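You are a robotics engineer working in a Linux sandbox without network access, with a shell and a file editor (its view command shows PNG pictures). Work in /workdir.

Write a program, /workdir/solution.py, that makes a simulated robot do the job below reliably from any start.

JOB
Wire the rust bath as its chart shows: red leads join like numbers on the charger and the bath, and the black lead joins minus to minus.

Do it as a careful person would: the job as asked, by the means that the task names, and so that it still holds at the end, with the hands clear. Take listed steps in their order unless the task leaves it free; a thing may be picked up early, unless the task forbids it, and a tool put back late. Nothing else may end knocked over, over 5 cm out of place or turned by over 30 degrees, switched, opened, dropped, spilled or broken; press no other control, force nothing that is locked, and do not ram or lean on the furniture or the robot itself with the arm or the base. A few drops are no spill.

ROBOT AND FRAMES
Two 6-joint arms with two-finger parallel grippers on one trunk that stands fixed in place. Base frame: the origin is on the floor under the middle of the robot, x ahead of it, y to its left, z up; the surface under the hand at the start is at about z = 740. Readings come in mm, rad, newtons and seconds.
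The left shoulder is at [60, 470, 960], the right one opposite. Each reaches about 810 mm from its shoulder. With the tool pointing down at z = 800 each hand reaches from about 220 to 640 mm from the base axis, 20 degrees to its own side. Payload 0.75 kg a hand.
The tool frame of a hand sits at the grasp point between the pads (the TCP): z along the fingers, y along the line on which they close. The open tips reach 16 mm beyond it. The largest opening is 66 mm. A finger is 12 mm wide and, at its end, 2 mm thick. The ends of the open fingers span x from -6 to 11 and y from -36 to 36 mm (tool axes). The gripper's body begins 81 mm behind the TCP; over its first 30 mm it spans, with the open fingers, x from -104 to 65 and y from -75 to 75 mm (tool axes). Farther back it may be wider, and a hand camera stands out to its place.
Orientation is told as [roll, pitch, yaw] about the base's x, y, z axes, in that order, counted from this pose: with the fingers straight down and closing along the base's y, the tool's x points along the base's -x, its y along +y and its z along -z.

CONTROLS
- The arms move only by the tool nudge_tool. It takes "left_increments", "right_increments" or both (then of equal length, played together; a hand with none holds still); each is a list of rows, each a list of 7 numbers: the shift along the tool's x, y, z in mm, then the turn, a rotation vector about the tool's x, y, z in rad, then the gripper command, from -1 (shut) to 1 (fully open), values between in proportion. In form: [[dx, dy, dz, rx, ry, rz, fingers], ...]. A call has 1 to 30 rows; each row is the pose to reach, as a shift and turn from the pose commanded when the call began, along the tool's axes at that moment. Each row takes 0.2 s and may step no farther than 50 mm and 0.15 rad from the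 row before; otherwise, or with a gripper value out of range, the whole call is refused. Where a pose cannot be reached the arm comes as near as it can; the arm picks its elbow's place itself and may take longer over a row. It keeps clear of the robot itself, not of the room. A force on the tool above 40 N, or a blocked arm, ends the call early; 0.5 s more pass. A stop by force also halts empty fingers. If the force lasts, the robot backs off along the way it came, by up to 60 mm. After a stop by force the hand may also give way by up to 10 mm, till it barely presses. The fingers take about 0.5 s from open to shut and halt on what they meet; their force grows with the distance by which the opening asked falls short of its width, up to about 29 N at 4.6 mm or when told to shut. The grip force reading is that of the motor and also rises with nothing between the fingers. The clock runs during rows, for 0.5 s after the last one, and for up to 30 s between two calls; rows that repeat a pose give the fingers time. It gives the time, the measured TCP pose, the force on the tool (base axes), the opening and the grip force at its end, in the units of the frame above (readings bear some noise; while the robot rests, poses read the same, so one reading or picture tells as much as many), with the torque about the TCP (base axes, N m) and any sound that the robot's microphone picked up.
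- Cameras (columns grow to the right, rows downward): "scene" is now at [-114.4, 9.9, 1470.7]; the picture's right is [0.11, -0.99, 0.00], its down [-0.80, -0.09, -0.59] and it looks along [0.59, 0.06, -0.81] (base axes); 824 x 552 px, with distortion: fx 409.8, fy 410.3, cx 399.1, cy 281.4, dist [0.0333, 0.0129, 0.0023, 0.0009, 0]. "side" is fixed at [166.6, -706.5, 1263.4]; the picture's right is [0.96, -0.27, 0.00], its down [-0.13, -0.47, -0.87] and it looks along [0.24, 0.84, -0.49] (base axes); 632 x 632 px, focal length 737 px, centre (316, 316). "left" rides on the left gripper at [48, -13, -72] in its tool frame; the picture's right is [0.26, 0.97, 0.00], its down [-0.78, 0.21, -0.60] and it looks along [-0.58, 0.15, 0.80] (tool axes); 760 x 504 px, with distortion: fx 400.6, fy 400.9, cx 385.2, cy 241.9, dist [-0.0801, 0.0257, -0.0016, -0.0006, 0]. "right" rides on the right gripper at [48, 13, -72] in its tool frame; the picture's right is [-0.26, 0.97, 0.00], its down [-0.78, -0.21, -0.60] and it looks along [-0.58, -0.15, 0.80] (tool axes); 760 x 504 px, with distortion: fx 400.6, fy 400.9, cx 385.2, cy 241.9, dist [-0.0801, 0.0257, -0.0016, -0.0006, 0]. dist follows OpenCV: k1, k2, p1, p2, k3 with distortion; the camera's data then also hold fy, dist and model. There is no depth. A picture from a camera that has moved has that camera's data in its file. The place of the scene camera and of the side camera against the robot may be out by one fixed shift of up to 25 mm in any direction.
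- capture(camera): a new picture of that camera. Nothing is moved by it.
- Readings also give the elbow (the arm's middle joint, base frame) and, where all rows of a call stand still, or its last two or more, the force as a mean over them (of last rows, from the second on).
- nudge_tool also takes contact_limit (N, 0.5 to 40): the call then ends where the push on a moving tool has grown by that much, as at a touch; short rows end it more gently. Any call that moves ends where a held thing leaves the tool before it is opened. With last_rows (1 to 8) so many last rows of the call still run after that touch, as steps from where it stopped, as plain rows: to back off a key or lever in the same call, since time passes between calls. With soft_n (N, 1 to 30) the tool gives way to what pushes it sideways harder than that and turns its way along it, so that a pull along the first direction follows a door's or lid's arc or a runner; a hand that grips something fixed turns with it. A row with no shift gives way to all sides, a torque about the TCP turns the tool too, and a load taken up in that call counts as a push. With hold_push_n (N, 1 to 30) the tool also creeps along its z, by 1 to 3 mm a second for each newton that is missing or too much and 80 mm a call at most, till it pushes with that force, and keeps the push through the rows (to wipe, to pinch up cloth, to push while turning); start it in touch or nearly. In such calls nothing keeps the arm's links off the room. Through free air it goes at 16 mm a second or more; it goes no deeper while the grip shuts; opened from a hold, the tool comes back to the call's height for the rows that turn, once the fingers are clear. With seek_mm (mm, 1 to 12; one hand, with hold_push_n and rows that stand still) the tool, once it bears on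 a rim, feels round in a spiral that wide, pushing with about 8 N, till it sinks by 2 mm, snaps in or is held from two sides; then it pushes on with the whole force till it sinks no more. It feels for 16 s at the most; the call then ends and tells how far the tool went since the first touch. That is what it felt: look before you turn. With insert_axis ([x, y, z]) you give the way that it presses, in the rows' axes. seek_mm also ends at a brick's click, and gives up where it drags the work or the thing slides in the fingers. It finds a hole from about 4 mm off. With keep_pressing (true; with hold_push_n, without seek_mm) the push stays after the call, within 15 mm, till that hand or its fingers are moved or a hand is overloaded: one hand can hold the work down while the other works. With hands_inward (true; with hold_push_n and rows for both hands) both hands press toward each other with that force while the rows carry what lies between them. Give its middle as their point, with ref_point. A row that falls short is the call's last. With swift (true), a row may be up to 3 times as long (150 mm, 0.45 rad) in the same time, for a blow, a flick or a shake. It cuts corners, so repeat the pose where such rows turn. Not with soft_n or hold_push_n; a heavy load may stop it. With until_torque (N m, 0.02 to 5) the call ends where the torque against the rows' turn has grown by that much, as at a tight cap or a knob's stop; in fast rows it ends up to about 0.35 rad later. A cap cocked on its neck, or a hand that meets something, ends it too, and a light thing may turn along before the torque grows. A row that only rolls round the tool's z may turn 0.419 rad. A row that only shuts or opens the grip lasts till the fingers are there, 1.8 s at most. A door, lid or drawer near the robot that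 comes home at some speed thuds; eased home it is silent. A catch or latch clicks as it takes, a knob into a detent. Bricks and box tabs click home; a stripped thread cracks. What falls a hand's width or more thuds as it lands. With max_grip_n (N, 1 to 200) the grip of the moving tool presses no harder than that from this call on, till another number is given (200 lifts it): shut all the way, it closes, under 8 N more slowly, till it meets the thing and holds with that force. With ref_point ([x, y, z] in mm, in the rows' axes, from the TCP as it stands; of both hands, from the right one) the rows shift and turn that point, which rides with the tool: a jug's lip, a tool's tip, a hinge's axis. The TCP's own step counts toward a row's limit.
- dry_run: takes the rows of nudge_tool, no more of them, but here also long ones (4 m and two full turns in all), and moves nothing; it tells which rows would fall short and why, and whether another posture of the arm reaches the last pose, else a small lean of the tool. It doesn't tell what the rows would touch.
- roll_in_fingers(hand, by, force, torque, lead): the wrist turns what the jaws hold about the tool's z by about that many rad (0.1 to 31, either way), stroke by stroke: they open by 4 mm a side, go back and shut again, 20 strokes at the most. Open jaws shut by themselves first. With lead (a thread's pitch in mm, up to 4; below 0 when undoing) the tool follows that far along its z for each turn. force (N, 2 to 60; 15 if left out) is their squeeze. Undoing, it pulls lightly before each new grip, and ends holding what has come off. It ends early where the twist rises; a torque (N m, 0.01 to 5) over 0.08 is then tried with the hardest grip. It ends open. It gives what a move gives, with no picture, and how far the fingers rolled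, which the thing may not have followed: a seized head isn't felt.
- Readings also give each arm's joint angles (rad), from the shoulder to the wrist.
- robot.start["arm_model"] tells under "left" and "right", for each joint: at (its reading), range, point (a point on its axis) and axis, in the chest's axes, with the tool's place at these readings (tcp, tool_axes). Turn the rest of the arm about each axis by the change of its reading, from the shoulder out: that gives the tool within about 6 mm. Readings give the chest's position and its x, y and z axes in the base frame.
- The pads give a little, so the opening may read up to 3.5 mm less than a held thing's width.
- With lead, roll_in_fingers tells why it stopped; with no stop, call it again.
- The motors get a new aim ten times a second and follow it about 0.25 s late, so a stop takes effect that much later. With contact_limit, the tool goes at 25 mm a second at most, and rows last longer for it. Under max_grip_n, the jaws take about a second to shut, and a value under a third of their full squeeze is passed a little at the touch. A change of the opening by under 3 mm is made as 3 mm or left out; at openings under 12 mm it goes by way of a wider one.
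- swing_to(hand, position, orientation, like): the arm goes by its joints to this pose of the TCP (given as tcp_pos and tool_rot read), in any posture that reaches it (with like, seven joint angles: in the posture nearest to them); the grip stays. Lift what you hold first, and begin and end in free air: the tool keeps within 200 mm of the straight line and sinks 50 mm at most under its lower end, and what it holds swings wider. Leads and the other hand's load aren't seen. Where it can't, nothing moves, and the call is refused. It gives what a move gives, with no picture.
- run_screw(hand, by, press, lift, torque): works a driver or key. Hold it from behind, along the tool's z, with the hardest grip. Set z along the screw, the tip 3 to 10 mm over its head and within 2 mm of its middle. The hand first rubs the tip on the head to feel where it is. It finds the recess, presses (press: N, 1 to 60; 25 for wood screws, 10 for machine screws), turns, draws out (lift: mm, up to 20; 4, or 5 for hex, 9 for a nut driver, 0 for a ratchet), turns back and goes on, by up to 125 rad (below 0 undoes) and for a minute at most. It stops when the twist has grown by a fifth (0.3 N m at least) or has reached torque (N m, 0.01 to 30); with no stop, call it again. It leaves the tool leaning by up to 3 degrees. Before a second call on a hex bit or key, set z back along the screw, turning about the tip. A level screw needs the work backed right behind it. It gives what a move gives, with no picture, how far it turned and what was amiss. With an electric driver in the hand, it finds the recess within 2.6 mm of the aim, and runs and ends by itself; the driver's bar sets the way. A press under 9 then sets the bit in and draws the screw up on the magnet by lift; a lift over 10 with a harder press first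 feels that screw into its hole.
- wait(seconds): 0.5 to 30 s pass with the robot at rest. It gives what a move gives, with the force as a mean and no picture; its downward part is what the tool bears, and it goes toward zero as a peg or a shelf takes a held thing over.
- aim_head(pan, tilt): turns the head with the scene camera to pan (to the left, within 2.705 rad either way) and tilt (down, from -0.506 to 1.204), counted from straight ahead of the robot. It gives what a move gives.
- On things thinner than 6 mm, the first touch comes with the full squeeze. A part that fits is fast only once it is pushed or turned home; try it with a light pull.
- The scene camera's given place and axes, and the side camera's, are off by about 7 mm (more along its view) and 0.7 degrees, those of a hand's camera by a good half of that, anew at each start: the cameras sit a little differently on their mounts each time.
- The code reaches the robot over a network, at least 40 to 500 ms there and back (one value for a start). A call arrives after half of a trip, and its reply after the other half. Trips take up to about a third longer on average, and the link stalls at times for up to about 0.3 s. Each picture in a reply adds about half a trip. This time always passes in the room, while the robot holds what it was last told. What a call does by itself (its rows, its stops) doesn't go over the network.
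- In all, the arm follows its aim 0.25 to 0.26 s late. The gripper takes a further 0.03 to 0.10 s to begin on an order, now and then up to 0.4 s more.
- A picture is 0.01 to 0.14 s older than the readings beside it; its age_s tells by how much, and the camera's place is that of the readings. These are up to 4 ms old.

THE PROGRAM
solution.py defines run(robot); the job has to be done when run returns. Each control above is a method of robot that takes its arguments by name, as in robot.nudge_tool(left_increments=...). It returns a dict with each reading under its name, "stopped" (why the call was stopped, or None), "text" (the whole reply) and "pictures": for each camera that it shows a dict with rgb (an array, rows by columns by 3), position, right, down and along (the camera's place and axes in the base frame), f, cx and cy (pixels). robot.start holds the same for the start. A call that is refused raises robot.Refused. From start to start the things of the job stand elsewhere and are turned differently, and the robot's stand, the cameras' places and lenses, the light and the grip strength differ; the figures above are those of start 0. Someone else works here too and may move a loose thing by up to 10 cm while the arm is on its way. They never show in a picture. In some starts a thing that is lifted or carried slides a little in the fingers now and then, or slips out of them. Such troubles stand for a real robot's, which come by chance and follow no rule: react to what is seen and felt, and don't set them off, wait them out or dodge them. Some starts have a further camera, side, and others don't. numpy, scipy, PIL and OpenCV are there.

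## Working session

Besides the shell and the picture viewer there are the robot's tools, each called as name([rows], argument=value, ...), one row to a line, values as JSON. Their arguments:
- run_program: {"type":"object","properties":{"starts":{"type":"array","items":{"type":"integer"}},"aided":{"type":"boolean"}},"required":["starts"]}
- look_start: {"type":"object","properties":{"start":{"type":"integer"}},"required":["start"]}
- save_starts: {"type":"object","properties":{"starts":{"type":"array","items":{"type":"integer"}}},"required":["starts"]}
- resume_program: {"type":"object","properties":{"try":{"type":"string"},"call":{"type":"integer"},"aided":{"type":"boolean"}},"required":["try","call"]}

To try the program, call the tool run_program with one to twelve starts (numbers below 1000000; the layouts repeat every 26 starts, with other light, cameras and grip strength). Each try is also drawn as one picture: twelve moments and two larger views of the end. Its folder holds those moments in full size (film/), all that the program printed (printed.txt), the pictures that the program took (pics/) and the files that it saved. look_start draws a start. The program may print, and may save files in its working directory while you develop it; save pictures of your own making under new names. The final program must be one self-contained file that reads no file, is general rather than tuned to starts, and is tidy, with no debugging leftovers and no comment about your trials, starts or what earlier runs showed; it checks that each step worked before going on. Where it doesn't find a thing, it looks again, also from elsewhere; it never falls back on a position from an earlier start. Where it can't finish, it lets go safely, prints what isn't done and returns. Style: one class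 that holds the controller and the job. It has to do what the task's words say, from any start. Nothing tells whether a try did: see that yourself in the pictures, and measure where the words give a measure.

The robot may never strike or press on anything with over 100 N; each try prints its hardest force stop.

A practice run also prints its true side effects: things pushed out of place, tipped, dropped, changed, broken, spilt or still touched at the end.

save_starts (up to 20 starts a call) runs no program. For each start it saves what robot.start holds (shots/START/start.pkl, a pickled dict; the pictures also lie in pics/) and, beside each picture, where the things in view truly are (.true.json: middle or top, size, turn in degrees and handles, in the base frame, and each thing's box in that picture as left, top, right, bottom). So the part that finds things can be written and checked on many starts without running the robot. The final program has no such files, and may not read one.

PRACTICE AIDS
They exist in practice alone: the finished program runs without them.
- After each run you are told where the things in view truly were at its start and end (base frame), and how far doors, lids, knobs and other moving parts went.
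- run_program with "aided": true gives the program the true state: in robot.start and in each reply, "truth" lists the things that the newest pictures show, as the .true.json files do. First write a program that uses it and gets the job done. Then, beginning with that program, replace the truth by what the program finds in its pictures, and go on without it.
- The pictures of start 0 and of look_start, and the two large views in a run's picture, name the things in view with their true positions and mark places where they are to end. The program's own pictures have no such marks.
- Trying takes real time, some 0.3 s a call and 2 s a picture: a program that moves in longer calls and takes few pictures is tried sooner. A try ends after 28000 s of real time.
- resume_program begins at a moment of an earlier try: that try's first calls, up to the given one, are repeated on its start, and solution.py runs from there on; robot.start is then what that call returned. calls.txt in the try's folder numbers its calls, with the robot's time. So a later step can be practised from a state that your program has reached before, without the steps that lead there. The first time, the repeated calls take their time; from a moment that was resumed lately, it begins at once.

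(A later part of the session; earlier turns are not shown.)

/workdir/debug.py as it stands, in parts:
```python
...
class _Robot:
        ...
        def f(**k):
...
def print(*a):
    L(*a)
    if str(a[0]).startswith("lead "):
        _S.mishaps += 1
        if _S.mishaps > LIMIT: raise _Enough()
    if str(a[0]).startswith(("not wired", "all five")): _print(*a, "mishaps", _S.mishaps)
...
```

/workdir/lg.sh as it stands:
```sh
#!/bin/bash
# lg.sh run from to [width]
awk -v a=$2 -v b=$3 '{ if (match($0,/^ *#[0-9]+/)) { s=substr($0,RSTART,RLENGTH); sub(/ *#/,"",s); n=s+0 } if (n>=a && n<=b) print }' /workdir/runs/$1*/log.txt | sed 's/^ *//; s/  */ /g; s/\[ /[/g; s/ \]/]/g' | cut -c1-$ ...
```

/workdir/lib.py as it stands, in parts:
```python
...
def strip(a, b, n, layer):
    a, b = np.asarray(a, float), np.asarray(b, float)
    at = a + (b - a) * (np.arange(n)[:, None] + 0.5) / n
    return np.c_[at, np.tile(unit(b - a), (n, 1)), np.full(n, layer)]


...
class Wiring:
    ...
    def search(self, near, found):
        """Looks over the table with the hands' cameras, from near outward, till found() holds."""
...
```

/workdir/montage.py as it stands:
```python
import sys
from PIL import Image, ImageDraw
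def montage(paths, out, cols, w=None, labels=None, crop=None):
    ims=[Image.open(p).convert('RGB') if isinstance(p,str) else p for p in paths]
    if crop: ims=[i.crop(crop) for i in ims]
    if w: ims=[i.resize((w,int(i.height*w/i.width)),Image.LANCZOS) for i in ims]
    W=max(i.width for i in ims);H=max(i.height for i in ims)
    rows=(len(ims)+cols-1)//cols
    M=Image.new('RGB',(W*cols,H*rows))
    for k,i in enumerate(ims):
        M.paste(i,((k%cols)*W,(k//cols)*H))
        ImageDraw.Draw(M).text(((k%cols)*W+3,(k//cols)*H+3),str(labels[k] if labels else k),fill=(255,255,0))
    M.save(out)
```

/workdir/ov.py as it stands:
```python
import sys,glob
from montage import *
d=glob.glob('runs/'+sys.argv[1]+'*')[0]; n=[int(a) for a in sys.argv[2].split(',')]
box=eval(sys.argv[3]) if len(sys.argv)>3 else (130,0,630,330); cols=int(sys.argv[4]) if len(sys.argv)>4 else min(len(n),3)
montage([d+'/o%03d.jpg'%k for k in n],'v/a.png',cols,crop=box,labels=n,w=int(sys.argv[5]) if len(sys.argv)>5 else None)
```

View /workdir/v/a.png

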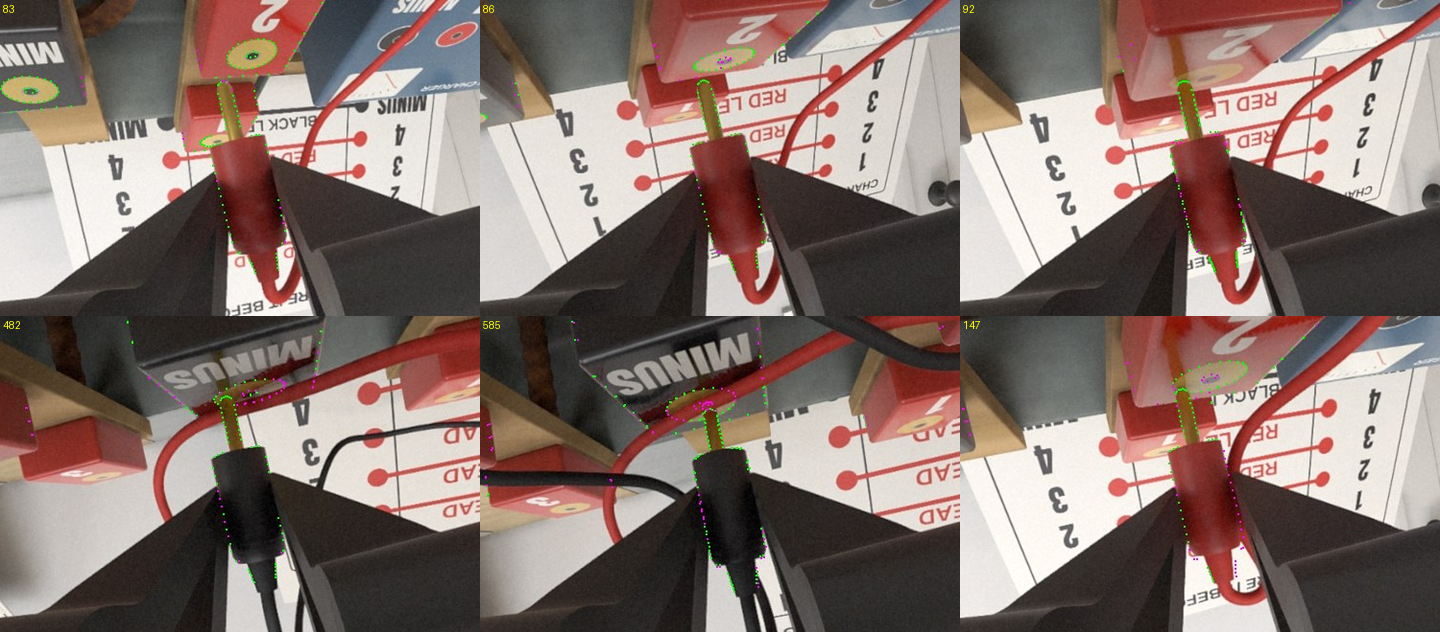

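```bash
cd /workdir && ./lg.sh 025_start3 4 200 150 | grep -E "^(advance|shift|take|lay|= \(plug|#[0-9]+ pic (left|right)|held True)" | head -60; python3 ov.py 025_start3 4,38,75,102,230,403 "(170,130,640,430)" 3 520
```

```text
advance 2
= (plugR[454. -185.],bath,charger)
shift plugR[454. -185.] left [534.7 247.8 819.8]
take right plugR[454. -185.] False
#7 pic right true [435.0, -184.0, 747.0] tilt 90 yaw 180.0
#11 pic right true [435.0, -184.0, 747.0] tilt 90 yaw 180.0
#14 pic right true [435.0, -184.0, 747.0] tilt 90 yaw 180.0
#22 pic right true [432.0, -175.0, 808.0] tilt 91 yaw 15.0
held True 0.82 0.76 [-1.8 -0.2 12.5] slant 92.2
lay [332.5 -30. 747.5] [-0.3 -0.9 0.] 12
advance 2
= (plugR[324. -34.],bath,charger)
shift plugR[324. -34.] left [534.9 247.9 819.7]
take right plugR[324. -34.] False
#41 pic right true [301.0, -32.0, 748.0] tilt 89 yaw 129.0
#44 pic right true [301.0, -32.0, 748.0] tilt 89 yaw 129.0
#50 pic right true [301.0, -32.0, 748.0] tilt 89 yaw 129.0
#58 pic right true [308.0, -30.0, 804.0] tilt 93 yaw 112.0
held True 0.79 0.76 [-0.1 -0.3 9.5] slant 88.8
lay [325. -22.5 747.5] [-0.5 -0.9 0.] 12
advance 2
= (plugR[320. -28.],bath,charger)
shift plugR[320. -28.] left [535. 248. 819.5]
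take left plugR[320. -28.] False
#79 pic left true [297.0, -25.0, 748.0] tilt 90 yaw 125.0
#82 pic left true [297.0, -25.0, 748.0] tilt 90 yaw 125.0
#84 pic left true [297.0, -25.0, 748.0] tilt 90 yaw 125.0
#91 pic left true [306.0, -12.0, 804.0] tilt 90 yaw 124.0
held True 0.84 0.94 [-2.8 0.3 14.] slant -85.6
lay [325. -22.5 747.5] [-0.5 -0.9 0.] 12
advance 2
= (plugR[316. -30.],bath,charger)
shift plugR[316. -30.] left [535.2 248. 819.3]
take left plugR[316. -30.] False
#106 pic left true [294.0, -28.0, 748.0] tilt 90 yaw 127.0
#108 pic left true [294.0, -28.0, 748.0] tilt 90 yaw 127.0
#110 pic left true [294.0, -28.0, 748.0] tilt 90 yaw 127.0
#112 pic left true [294.0, -28.0, 748.0] tilt 90 yaw 127.0
#120 pic left true [304.0, -12.0, 799.0] tilt 90 yaw 127.0
held True 0.82 1.00 [-4.2 0.2 10.2] slant -85.6
lay [325. -22.5 747.5] [-0.5 -0.9 0.] 12
advance 2
= (plugR[314. -30.],bath,charger)
shift plugR[314. -30.] left [535.4 248.1 819.1]
take left plugR[314. -30.] False
#141 pic left true [290.0, -28.0, 748.0] tilt 90 yaw 125.0
#143 pic left true [290.0, -28.0, 748.0] tilt 90 yaw 125.0
#145 pic left true [290.0, -28.0, 748.0] tilt 90 yaw 125.0
#152 pic left true [295.0, -14.0, 805.0] tilt 90 yaw 124.0
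held True 0.87 1.00 [-3.1 0.3 12.3] slant -85.4
lay [325. -22.5 747.5] [-0.5 -0.9 0.] 12
advance 2
= (plugR[314. -29.],bath,charger)
shift plugR[314. -29.] left [535.5 248.1 819.]
take left plugR[314. -29.] False
#167 pic left true [289.0, -28.0, 748.0] tilt 90 yaw 127.0
#170 pic left true [289.0, -28.0, 748.0] tilt 90 yaw 127.0
#172 pic left true [289.0, -28.0, 748.0] tilt 90 yaw 127.0
#180 pic left true [297.0, -12.0, 802.0] tilt 90 yaw 127.0
held True 0.76 0.88 [-2.4 0.2 10.1] slant -85.2
```

View /workdir/v/a.png

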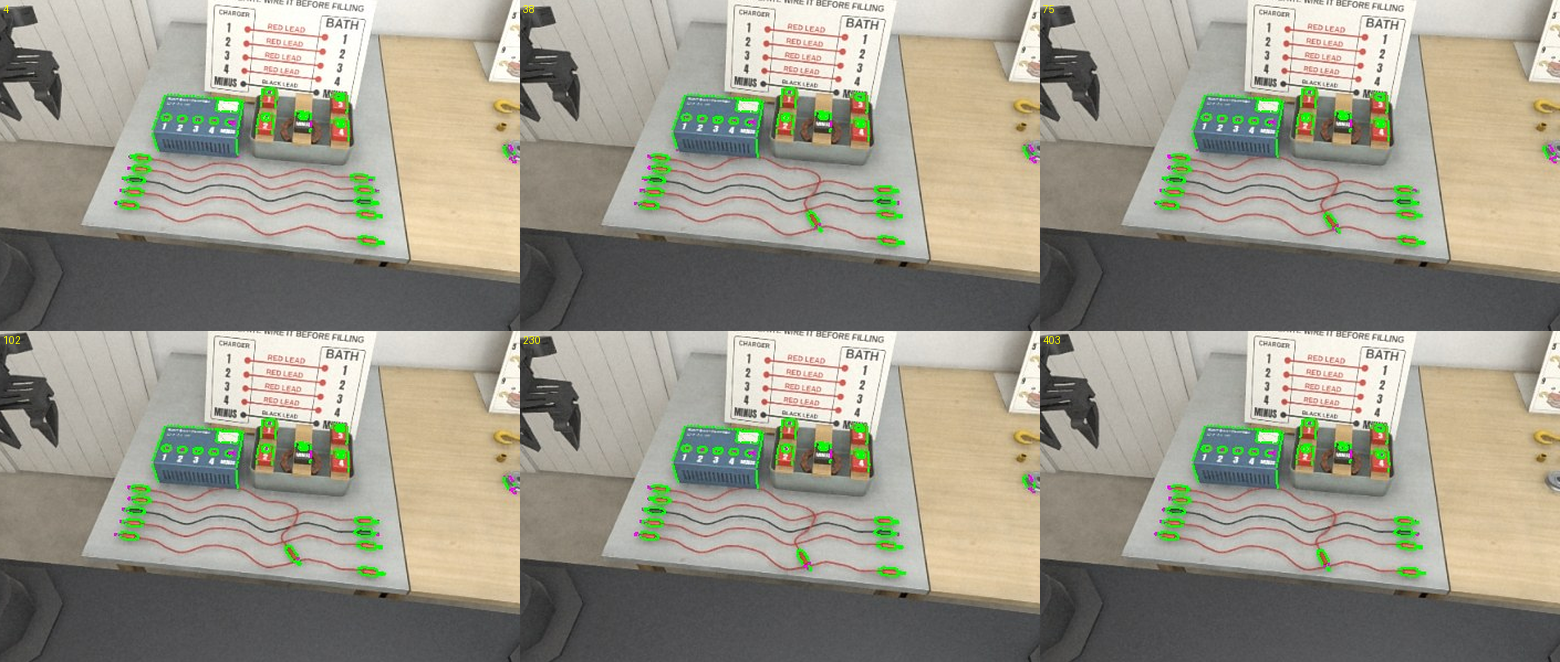

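```bash
cd /workdir && ./lg.sh 025_start20 39 50 260 | grep -v "^= stands"; echo ...; ./lg.sh 025_start20 83 93 330| grep -v "^= stands\|^plugs"; grep "dev bath" runs/025_start20/log.txt | cut -c1-80; ./lg.sh 025_start20 196 201 330
```

```text
#39 pic scene 
dev charger [593.9 293.4 820.] [0. -0.1 -0.1] d [-0. -0. -0.] score 0.73 [25, 25, 25, 26, 24]
dev bath [575.3 43.9 846.1] [0. -0.1 0.1] d [-0.3 0.7 0.] score 0.59 [24, 24, 19, 24, 24]
plugs R[296 -98 748]77/97 R[345 -112 747]67/88 K[379 -148 747]63/87 R[443 -130 747]50/80 R[489 412 747]46/80 R[336 423 747]46/76 K[378 388 747]49/74 R[281 437 747]44/74 R[431 408 747]36/71 R[391 42 747]32/64 K[658 -80 747]31/60 K[584 -579 748]18/50 K[578 -483 
plugs 
advance 2
next_step 2
= (plugR[391. 42.],bath,charger)
shift plugR[391. 42.] left [579.8 332.9 820.]
take left plugR[391. 42.] False
#40 t64 l 12 m[349.2 54.9 905.] -> [346.5 60.9 902.2] F [-3. 4. -1.] w 66.1 
#41 t66 l 6 c[366.4 30.3 845.] -> [368.3 31.4 842.2] F [-4. 5. 0.] w 66.1 
spot left plugR[391. 42.]
#42 pic left true [374.0, 25.0, 751.0] tilt 72 yaw -112.0
plugs R[370 20 745]97/80 R[432 -153 747]61/88
= ([370.5 20.4 744.9],[0.7 -0.8 -0.])
#43 t69 l 6 c[370.5 20.4 792.3] -> [368.4 22.5 792.2] F [-3. 5. 0.] w 31.0 
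#44 t70 l 2 c[370.5 20.4 792.3] -> [370.5 20.6 792.8] F [-4. 6. -0.] w 31.0 
#45 pic left true [374.0, 25.0, 751.0] tilt 72 yaw -112.0
plugs R[370 23 747]99/64
#46 t72 l 3 c[370.4 22.7 771.1] -> [371.4 21.9 772.9] F [1. -1. 2.] w 31.0 
#47 pic left true [374.0, 25.0, 751.0] tilt 72 yaw -112.0
plugs R[371 23 750]70/49
!! the plug is no longer under the hand
!! the plug is no longer under the hand
!! the plug is no longer under the hand
lead 2: the plug is no longer under the hand
recover
survey
#48 t75 l 6 m[371.4 21.9 950.] -> [370. 25.1 921.] F [-1. 0. -2.] w 31.0 
#49 t77 l 10 m[300. 430. 1030.] -> [301.9 428.8 1035.7] F [4. 1. 2.] w 66.1 
#50 pic scene 
dev charger [594. 293.4 820.] [0. -0.1 -0.] d [0.1 0.1 0.] score 0.73 [25, 24, 25, 26, 24]
dev bath [575.9 44.3 846.1] [0. -0.1 -0.2] d [0.6 0.3 0.] score 0.61 [24, 24, 22, 17, 24]
plugs R[296 -98 747]76/96 R[345 -112 747]72/95 K[379 -148 748]64/88 R[443 -129 747]50/83 R[336 423 747]50/78 K[378 388 747]50/76 R[489 412 748]45/76 R[281 437 747]42/74 R[431 408 747]38/71 R[391 42 747]32/66 K[659 -81 747]34/54 K[581 -579 747]20/52
plugs 
advance 2
next_step 2
= (plugR[391. 42.],bath,charger)
shift plugR[391. 42.] left [580. 332.9 820.]
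take left plugR[391. 42.] False
...
#83 pic scene 
dev charger [593.8 293.4 820.] [0. -0.1 0.1] d [-0.2 -0.1 -0.] score 0.74 [26, 24, 25, 26, 24]
dev bath [575. 43.8 846.2] [0. -0.1 0.1] d [-0.9 -0.5 0.1] score 0.61 [24, 24, 22, 23, 24]
advance 2
next_step 2
= (plugR[385. 61.],bath,charger)
take left plugR[385. 61.] True
#84 t133 l 19 m[343.5 75. 904.7] -> [347.8 77.9 911.5] F [1. -0. 2.] w 65.5 
#85 t135 l 3 m[361. 50.6 844.7] -> [357.7 53. 839.2] F [-3. 2. 2.] w 65.5 
spot left plugR[385. 61.]
#86 pic left true [368.0, 44.0, 750.0] tilt 74 yaw -118.0
= ([367. 46. 751.3],[0.6 -0.8 -0.])
#87 t140 l 20 m[361.5 54.4 798.5] -> [362.1 51.9 835.7] F [-9. 8. 2.] w 28.6 ['left hand out of reach, approached as far as the arm can: row 17 (row 17: joint 2 at its end (1 is at the shou']
#88 t141 l 20 m[361.5 54.4 798.5] -> [362.5 51.1 839.5] F [-9. 9. 2.] w 28.6 ['left hand out of reach, approached as far as the arm can: row 1 (row 1: joint 2 at its end (1 is at the should']
#89 t142 l 20 m[361.5 54.4 798.5] -> [361.5 52.7 838.1] F [-9. 9. 2.] w 28.6 ['left hand out of reach, approached as far as the arm can: row 1 (row 1: joint 2 at its end (1 is at the should']
#90 t143 l 20 m[361.5 54.4 798.5] -> [360.6 53. 839.3] F [-9. 9. 2.] w 28.6 ['left hand out of reach, approached as far as the arm can: row 1 (row 1: joint 2 at its end (1 is at the should']
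#91 t144 l 20 m[361.5 54.4 798.5] -> [359.6 54. 838.3] F [-8. 9. 3.] w 28.6 ['left hand out of reach, approached as far as the arm can: row 1 (row 1: joint 2 at its end (1 is at the should']
#92 t145 l 20 m[361.5 54.4 798.5] -> [360.8 53.2 844.1] F [-4. 4. 4.] w 28.6 ['left hand out of reach, approached as far as the arm can: row 1 (row 1: joint 2 at its end (1 is at the should']
!! the left arm fell short
!! the left arm fell short
lead 2: the left arm fell short
recover
survey
#93 t146 l 4 m[360.8 53.2 950.] -> [359.3 53.3 892.4] F [-8. 7. 3.] w 28.6 ['left hand out of reach, approached as far as the arm can: row 2 (row 2: joint 2 at its end (1 is at the should']
   dev bath [575.6  43.2 846.1] [ 0.  -0.1 -2.6] d [55.6 -6.8  0.1] score 0.59 [
   dev bath [575.3  43.9 846.1] [ 0.  -0.1  0.1] d [-0.3  0.7  0. ] score 0.59 [
   dev bath [575.9  44.3 846.1] [ 0.  -0.1 -0.2] d [0.6 0.3 0. ] score 0.61 [24,
   dev bath [575.   43.8 846.2] [ 0.  -0.1  0.1] d [-0.9 -0.5  0.1] score 0.61 [
   dev bath [603.4   9.1 846.3] [ 0.  -0.1 -2. ] d [ 28.4 -34.7   0.1] score 0.6
   dev bath [603.8   8.8 846.4] [ 0.  -0.1 -0.2] d [ 0.4 -0.3  0. ] score 0.61 [
   dev bath [603.7   9.1 846.4] [ 0.  -0.1  0.1] d [-0.1  0.2  0. ] score 0.63 [
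   dev bath [613.1  -4.7 846.5] [-0.  -0.1 -0.7] d [  9.4 -13.8   0.1] score 0.6
   dev bath [613.2  -4.  846.5] [ 0.  -0.1  0.3] d [0.1 0.7 0. ] score 0.64 [24,
#196 t313 l 3 -> [348. 51.4 757.9] F [1. 0. 4.] w 13.7 
#197 t314 l 4 m[335.3 59.4 842.9] -> [333.3 61.7 823.5] F [2. -4. -2.] w 13.7 
#198 pic left true [349.0, 58.0, 815.0] tilt 75 yaw -107.0
held False 0.15 0.00 [3. -1.1 10.5] slant 50.6
held True 0.82 0.94 [1. 0.4 13.1] slant 36.1
mount [(array([-0.5, -1.8, -2.1]), np.float64(0.97)), (array([2.4, 4.3, -6.2]), np.float64(0.98))] offset [array([-20.9, -16.5, 0.]), array([-24.5, -12.1, -0.])]
insert bath 2
#199 t319 l 20 m[550.6 91.9 974.8] -> [447.1 78.9 912.1] F [-2. 1. -0.] w 13.7 ['left hand out of reach, approached as far as the arm can: row 17 (row 17: the arm is stretched; short by 8.0 m']
#200 t320 l 14 m[550.6 91.9 974.8] -> [448.4 78.2 912.] F [0. -0. 0.] w 13.7 ['left hand out of reach, approached as far as the arm can: row 1 (row 1: the arm is stretched; short by 8.0 mm ']
!! the left arm fell short
!! the left arm fell short
lead 2: the left arm fell short
```

```bash
cd /workdir && python3 - <<'E'
from montage import montage
L=[('0',318),('0',401),('0',666),('1',38),('1',91),('6',449),('6',646),('6',718),('7',320),('7',836),('7',890),('3',875)]
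montage([f'runs/025_start{s}/o{n:03d}.jpg' for s,n in L],'v/a.png',4,crop=(230,150,590,400),labels=[f'{s}:{n}' for s,n in L],w=480)
E
```

```text
(no output)
```

View /workdir/v/a.png

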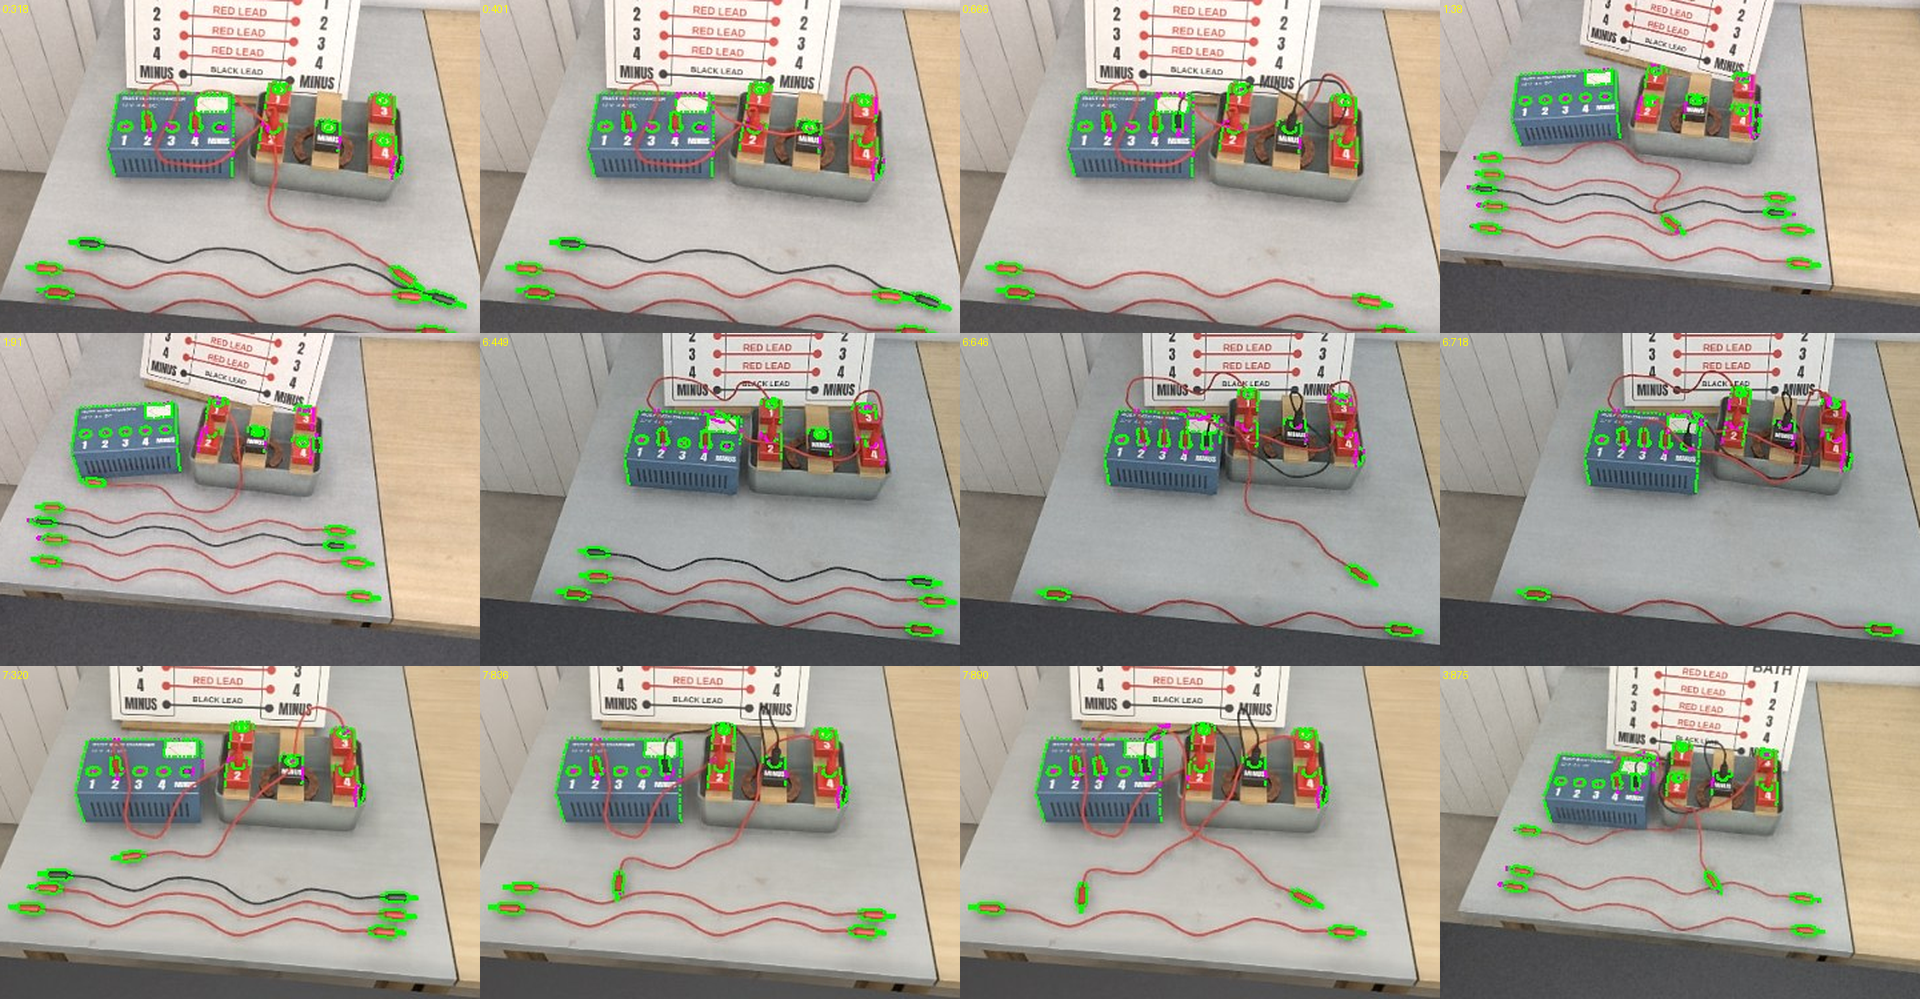

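```bash
cd /workdir && ./lg.sh 025_start0 696 720 150; ./lg.sh 025_start3 909 935 150; python3 - <<'E'
from montage import montage
import glob
def near(s,a,b): return [f for f in sorted(glob.glob(f'runs/025_start{s}/o*.jpg')) if a<=int(f[-7:-4])<=b]
F=near(0,686,720)[-3:]+near(3,897,935)[-3:]+near(6,667,714)[-3:]+near(6,160,205)[-3:]
montage(F,'v/a.png',3,crop=(150,0,610,250),labels=[f[14:-4] for f in F],w=520)
E
```

```text
#696 t875 l 2 c[494.9 168.5 860.5] -> [494.4 168.2 863.3] F [-2. 1. 0.] w 13.6 
= 2.33
sound charger 3
#697 pic left true [503.0, 173.0, 850.0] tilt 2 yaw 3.0
held False 0.82 0.62 [1.3 0.4 13.4] slant 52.2
held True 0.80 0.65 [1. 0.5 14.2] slant 52.7
dev charger [520.5 164.5 821.6] [-0. -0. 0.] d [-0.5 0. 0.3] score 0.61 [26, 8, 21, 6, 2]
= sounded [-0. 1.1 18.3]
#698 t877 l 3 c[494.4 168.2 872.3] -> [491.9 168.7 869.] F [0. -0. -2.] w 13.6 
#699 t878 l 3 c[490.3 161. 871.3] -> [490.8 161.3 874.9] F [-3. 3. 1.] w 13.6 
#700 t879 l 2 c[490.3 161. 871.3] -> [490.7 159.9 871.3] F [-1. 2. 0.] w 13.6 
lower left [490.3 161. 863.3] R[5. -3. -52.] 3
#701 t880 l 2 c[490.3 161. 870.3] -> [489.9 160.2 870.] F [1. -1. 1.] w 13.6 
#702 t881 l 2 c[490.3 161. 867.8] -> [490.8 162.3 867.6] F [1. -0. 1.] w 13.6 
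#703 t882 l 2 c[490.3 161. 865.3] -> [490.3 161.5 864.3] F [-0. -0. 1.] w 13.6 
#704 t883 l 2 c[490.3 161. 862.8] -> [490.2 160.4 863.2] F [1. -0. 1.] w 13.6 
#705 t884 l 2 c[490.3 161. 860.3] -> [490.1 160.7 861.3] F [0. -1. 1.] w 13.6 
#706 t885 l 2 c[490.3 161. 857.8] -> [491.3 160.4 860.9] F [-1. 1. 3.] w 13.6 
= -2.40
press 863.30
#707 t887 l 5 c[491.3 160.4 860.9] F5 -> [491.7 159.9 860.7] F [-1. -3. 9.] w 13.6 
#708 t888 l 3 c[492. 159.8 860.8] F7 -> [491.7 159.9 860.7] F [2. -0. 12.] w 13.6 
#709 t889 l 3 c[492. 160.1 860.8] F10 -> [491.9 160. 860.6] F [-2. -0. 18.] w 13.6 
#710 t891 l 3 c[492. 160.1 860.6] F12 -> [491.9 160.2 860.6] F [-1. -1. 19.] w 13.6 
#711 t892 l 3 c[492. 160.1 860.6] F15 -> [491.9 160.2 860.6] F [2. -2. 20.] w 13.6 
#712 t893 l 3 c[492. 160.1 860.6] F17 -> [491.8 160.3 860.6] F [3. 0. 22.] w 13.6 
#713 t894 l 3 c[491.9 160.2 860.6] F20 -> [491.8 160.4 860.5] F [2. -1. 25.] w 13.6 
#714 t896 l 3 c[491.9 160.3 860.5] F22 -> [491.9 160.5 860.5] F [3. -2. 28.] w 13.6 
#715 t897 l 3 c[492. 160.3 860.5] F25 -> [491.6 160.5 860.5] F [4. -4. 30.] w 13.6 
#716 t898 l 5 c[491.6 160.5 860.5] -> [491.5 160.3 860.7] F [-2. -2. 6.] w 13.6 
= 2.80
regrip 4
#717 t900 l 3 -> [491.6 160.2 860.9] F [0. 0. 0.] w 21.7 
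#718 t901 l 3 c[491.6 160.2 864.9] -> [491.6 160.2 862.] F [0. -0. -2.] w 21.7 
#719 t902 l 2 c[491.6 160.2 864.9] -> [491.1 161.1 864.3] F [3. -3. -2.] w 21.7 
#720 t904 l 3 -> [490.9 161.2 864.4] F [2. -2. -2.] w 0.0 
!! the plug slipped out of the fingers
!! the plug slipped out of the fingers
!! the plug slipped out of the fingers
lead 3: the plug slipped out of the fingers
#909 pic left true [513.0, 227.0, 847.0] tilt 1 yaw 1.0
held False 0.86 0.74 [1. 0.2 11.2] slant 56.6
dev charger [538.2 205. 829.1] [0. -0.1 0.] d [-1.1 -0.7 0.5] score 0.58 [19, 23, 22, 4, 0]
= sounded [0.4 0.5 13.6]
#910 t1446 l 3 c[516.2 214. 876.3] -> [516.5 216.4 871.8] F [-1. 0. -2.] w 13.6 
#911 t1448 l 2 c[511.1 204.4 875.3] -> [511.1 205.1 874.6] F [-0. 1. -2.] w 13.6 
lower left [511.1 204.4 867.3] R[-3. 5. -60.] 3
#912 t1449 l 3 c[511.1 204.4 871.8] -> [511.1 204.7 875.4] F [-2. 2. 1.] w 13.6 
#913 t1450 l 2 c[511.1 204.4 869.3] -> [510.7 202.3 871.6] F [-1. 1. 2.] w 13.6 
#914 t1452 l 2 c[511.1 204.4 866.8] -> [511.6 203.3 869.7] F [-1. -0. 1.] w 13.6 
#915 t1453 l 2 c[511.1 204.4 864.3] -> [512.5 204.5 866.4] F [-1. 1. -0.] w 13.6 
#916 t1454 l 2 c[511.1 204.4 861.8] -> [512.4 204.2 865.9] F [2. 1. 3.] w 13.6 
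= -1.44
press 867.34
#917 t1456 l 3 c[512.4 204.2 865.9] F5 -> [512. 204.9 864.3] F [5. -1. 4.] w 13.6 
#918 t1457 l 2 c[512.1 204.9 864.3] F5 -> [512.2 205.1 863.5] F [5. -1. 5.] w 13.6 
#919 t1459 l 3 c[512.3 205.1 863.5] F7 -> [512.2 205. 862.] F [4. -1. 7.] w 13.6 
#920 t1461 l 4 c[512.1 206. 862.] F7 -> [512.2 204.4 856.9] F [4. -1. 8.] w 13.6 
#921 t1463 l 7 c[512.5 204.1 856.9] F7 -> [512.9 205.3 857.7] F [5. 2. 8.] w 13.6 
#922 t1465 l 7 c[512.1 206. 857.6] F10 -> [513.7 204.1 854.7] F [-1. 2. 12.] w 13.6 
#923 t1468 l 7 c[512.5 204.1 854.7] F10 -> [514.2 204.5 855.2] F [-9. 7. 15.] w 13.6 
#924 t1470 l 7 c[512.1 206. 855.3] F12 -> [515.5 203.3 853.4] F [-16. 6. 18.] w 13.6 
#925 t1472 l 7 c[512.5 204.1 853.6] F12 -> [516.4 203.8 853.7] F [-20. 11. 17.] w 13.6 
#926 t1474 l 7 c[512.1 206. 853.9] F15 -> [520.4 202.5 849.6] F [-13. 3. 14.] w 13.3 
#927 t1477 l 7 c[512.5 204.1 850.1] F15 -> [524.1 204. 847.9] F [-7. 6. 10.] w 12.2 
#928 t1479 l 7 c[512.1 206. 848.4] F15 -> [527.2 201.2 846.] F [-11. 3. 12.] w 10.5 
#929 t1481 l 7 c[512.5 204.1 846.9] F15 -> [528.7 203.8 846.3] F [-20. 10. 13.] w 10.5 
#930 t1484 l 7 c[512.1 206. 847.] F17 -> [530.1 200.8 845.7] F [-14. 2. 13.] w 10.1 
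#931 t1486 l 7 c[512.5 204.1 846.9] F20 -> [532.4 203.6 846.5] F [-20. 10. 16.] w 9.4 
#932 t1488 l 7 c[512.1 206. 847.4] F22 -> [534.7 200.2 845.8] F [-12. -1. 15.] w 8.8 
#933 t1490 l 7 c[512.5 204.1 847.2] F25 -> [536.3 203.6 846.6] F [-22. 10. 20.] w 8.8 
#934 t1493 l 7 c[536.3 203.6 846.6] -> [563.7 203.1 864.5] F [-13. 5. -10.] w 5.2 
!! the plug slipped out of the fingers
!! the plug slipped out of the fingers
!! the plug slipped out of the fingers
lead 3: the plug slipped out of the fingers
recover
#935 t1494 l 3 c[536.3 203.6 846.6] -> [567.4 203.7 869.] F [2. -2. -1.] w 18.9 ['stops so far: 1, the hardest at 40 N', 'stopped in row 1 (left hand)
!! the left arm was stopped: stopped in row 1 (left hand): the force on the tool passed its limit at 40 N (the readings are from after the stop); the 
Traceback (most recent call last):
File "solution.py", line 1269, in run
self.advance(name)
~~~~~~~~~~~~^^^^^^
File "solution.py", line 1342, in g
r = f(self, *a, **k)
File "solution.py", line 1242, in advance
self.insert(device, name)
~~~~~~~~~~~^^^^^^^^^^^^^^
File "solution.py", line 1342, in g
r = f(self, *a, **k)
File "solution.py", line 1097, in insert
if aside == 0 and self.press(p[2]) > 2.5:
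~~~~~~~~~~^^^^^^
File "solution.py", line 1342, in g
r = f(self, *a, **k)
File "solution.py", line 1081, in press
self.creep(hand, *self.pose(hand), free=False)
~~~~~~~~~~^^^^^^^^^^^^^^^^^^^^^^^^^^^^^^^^^^^^
File "solution.py", line 1357, in g
_S.goal = "%s%s%s" % (name[0], p, " F%d" % k["push"] if k.get("push") else ""); r = f(self, hand, p, R, *a, **k); _S.goal = ""; return r
~^^^^^^^^^^^^^^^^^^^^^^^^^^^
File "solution.py", line 643, in creep
self.send(hand, [self.chain(hand, change)[:2] for change in changes[-30:]], self.chain(hand, lag)[:2])
~~~~~~~~~^^^^^^^^^^^^^^^^^^^^^^^^^^^^^^^^^^^^^^^^^^^^^^^^^^^^^^^^^^^^^^^^^^^^^^^^^^^^^^^^^^^^^^^^^^^^^
File "solution.py", line 582, in send
raise Mishap("the plug slipped out of the fingers")
<run_path>.Mishap: the plug slipped out of the fingers

During handling of the above exception, another exception occurred:

Traceback (most recent call last):
File "solution.py", line 1374, in run
try: Wiring(_Robot(robot)).run()
~~~~~~~~~~~~~~~~~~~~~~~~~^^
File "solution.py", line 1272, in run
self.recover()
~~~~~~~~~~~~^^
File "solution.py", line 1342, in g
r = f(self, *a, **k)
File "solution.py", line 1255, in recover
self.set_grip(hand, 30.)
~~~~~~~~~~~~~^^^^^^^^^^^
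File "solution.py", line 1371, in _set_grip
_sg(self, hand, width)
~~~^^^^^^^^^^^^^^^^^^^
File "solution.py", line 663, in set_grip
self.send(hand, [self.pose(hand)] * 3)
~~~~~~~~~^^^^^^^^^^^^^^^^^^^^^^^^^^^^^
File "solution.py", line 584, in send
raise Mishap(f"the {hand} arm was stopped: {self.last['stopped']}")
<run_path>.Mishap: the left arm was stopped: stopped in row 1 (left hand): the force on the tool passed its limit at 40 N (the readings are from after
```

View /workdir/v/a.png

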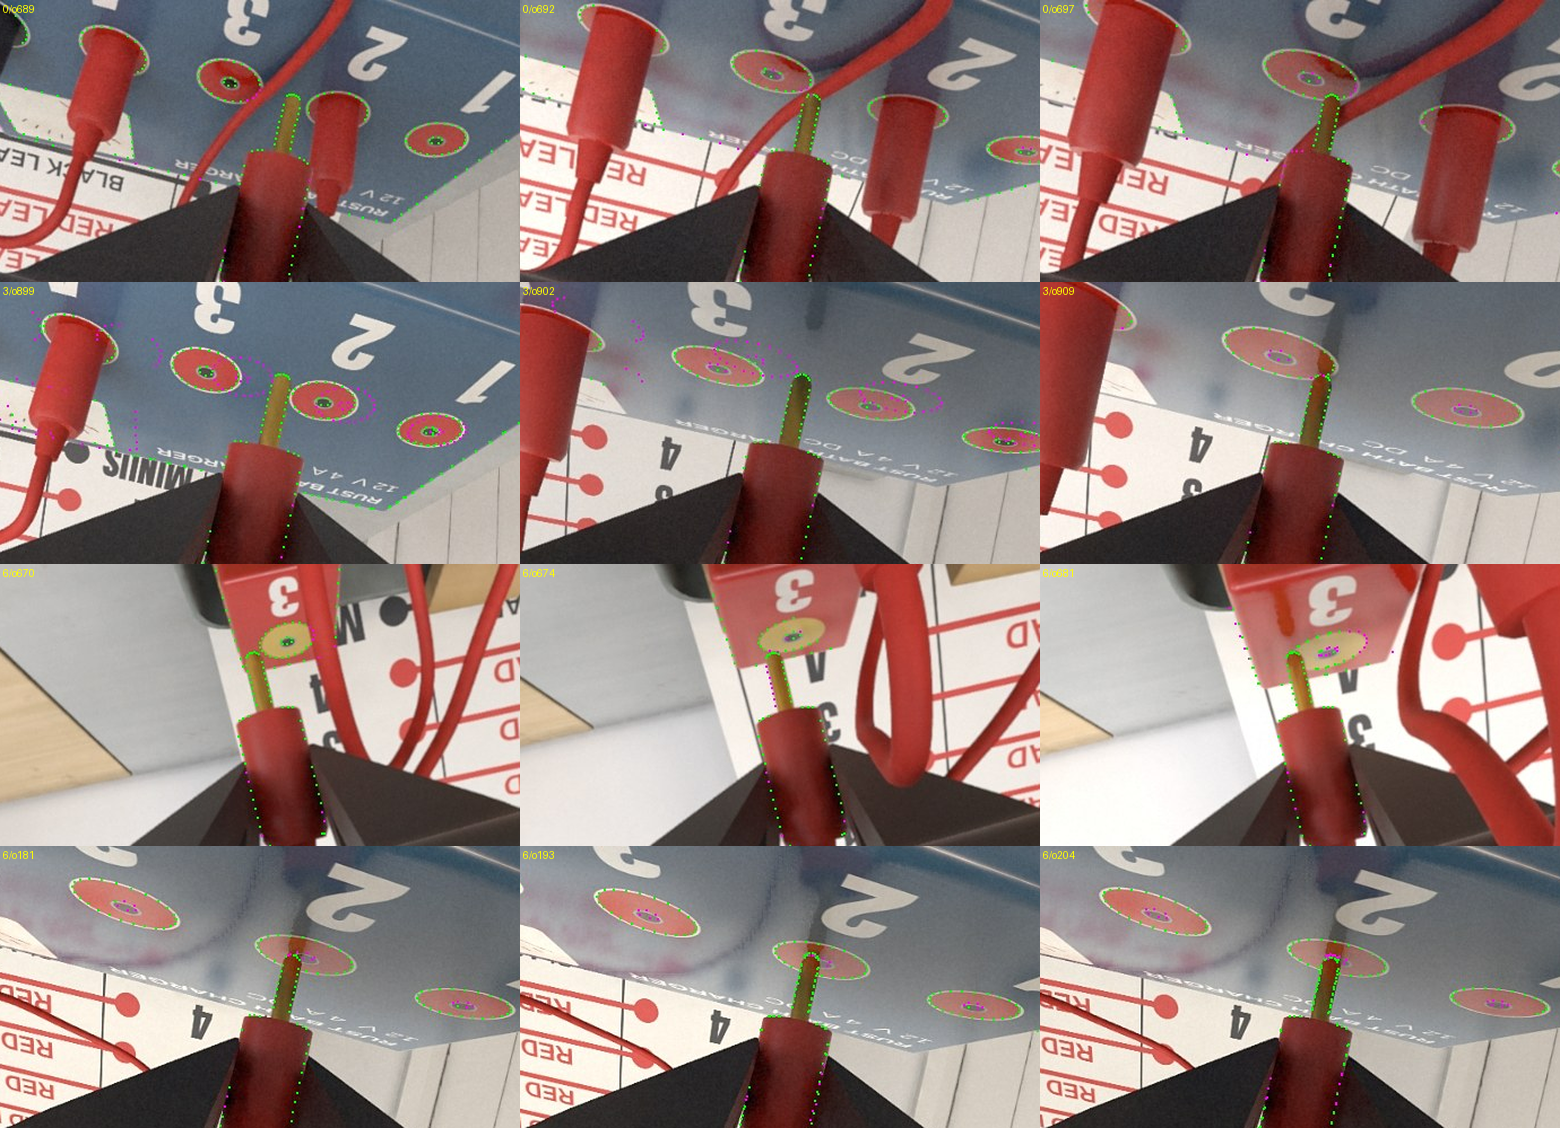

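```bash
cd /workdir && cat > ins.py <<'E'
# per insertion attempt: truth tip at each sounding vs. outcome
import sys,glob,re
for d in sorted(glob.glob('runs/'+sys.argv[1]+'*')):
    cur=None
    for l in open(d+'/log.txt'):
        t=l.strip()
        if t.startswith('insert'):
            if cur: print(cur)
            cur=d[-3:].strip('art')+' '+t[7:]+':'; snd=False
        if cur is None: continue
        if t.startswith('sound'): snd=True
        if snd and t.startswith('#') and 'true' in t:
            m=re.search(r'\[(.*)\] tilt (\S+)',t); cur+=' S'+t.split()[0]+' '+m.group(1).replace('.0','').replace(' ','')+'/'+m.group(2)
        if snd and t.startswith('held'): sl=t.split()[-1]
        if t.startswith('= sounded'): snd=False; cur+=' s'+sl[:2]
        if t.startswith('press'): cur+=' P'
        if 'heard: snap' in t: cur+=' SNAP'
        if t.startswith('gap'): snd=True
        if t.startswith('= 0 '): snd=False
        if t.startswith(('survey','recover')): print(cur); cur=None
E
python3 ins.py 025
```

```text
0 bath 2: S#92 480,-12,873/1
0 bath 2: S#147 486,-13,873/2 s59 P SNAP S#167 494,4,858/1
0 charger 2: S#241 501,211,847/1 s44 P SNAP S#256 500,205,831/1
0 charger 4: S#294 506,135,847/2 s57 P SNAP S#313 508,129,831/1
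0 bath 4: S#382 478,-173,873/0 s55 P SNAP S#396 481,-170,857/0
0 charger minus: S#431 512,96,847/0 s51 P SNAP S#446 510,91,831/1
0 bath minus: S#482 498,-91,873/2
0 bath minus: S#542 501,-91,873/1 s51 P S#557 505,-85,873/2 s44 P S#572 500,-86,873/7 s51 P S#585 501,-83,873/0
0 bath minus: S#647 499,-90,873/1 s35 P SNAP S#661 502,-85,857/0
1 bath 2: S#70 524,114,873/1 s54 P SNAP S#86 528,107,857/2
3 bath 4: S#542 505,-125,873/1 s55 P S#559 510,-121,873/2 s54 P SNAP S#574 510,-118,857/0
3 charger 4: S#646 513,186,847/1 s54 P SNAP S#662 511,179,831/2
3 charger minus:
3 charger minus: S#756 513,148,847/0 s35 P SNAP S#773 511,141,831/1
3 bath minus: S#854 526,-40,873/1 s55 P SNAP S#870 533,-26,858/2
3 charger 3: S#909 513,227,847/1 s56 P
6 bath 2: S#70 509,-41,873/0 s53 P SNAP S#88 508,-32,857/2
6 charger 2: S#170 518,162,847/1 s55 P S#181 516,156,847/2 s55 P S#193 512,156,847/2 s55 P S#204 516,157,846/3 s52
6 charger 2: S#268 519,165,847/1 s54 P SNAP S#281 517,158,831/1
6 charger 4: S#319 520,88,847/1 s55 P SNAP S#335 517,82,831/2
6 bath 4: S#407 500,-211,873/1 s52 P S#420 503,-204,867/1 s45 P SNAP S#444 521,-202,857/1
6 charger minus: S#483 520,50,847/1 s54 P SNAP S#499 517,44,831/2
6 bath minus: S#536 534,-123,873/2 s53 P SNAP S#556 559,-109,857/1
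6 charger 3: S#599 519,125,847/2 s54 P S#611 516,117,847/2 s54 P S#623 514,117,847/1 s55 P SNAP S#641 516,83,831/0
6 bath 3: S#681 645,-201,875/0 s54 P P
7 bath 2: S#71 537,69,873/1 s57 P S#83 533,64,872/4 s53 P SNAP S#103 534,63,857/1
7 charger 2: S#176 526,267,847/0 s45 P SNAP S#194 528,261,831/2
7 bath 4: S#300 535,-115,873/1 s45 P SNAP S#315 534,-111,857/0
7 charger 4:
7 charger 4: S#679 533,192,847/3
7 charger minus: S#736 536,154,851/1 s54 P S#749 531,146,847/2 s55 P SNAP S#764 537,147,831/2
7 bath minus: S#801 549,-31,873/1 s57 P S#813 547,-27,872/2 s54 P SNAP S#831 545,-29,857/0
7 charger 3: S#870 527,227,847/2 s54 P SNAP S#885 530,223,831/1
7 bath 3:
```

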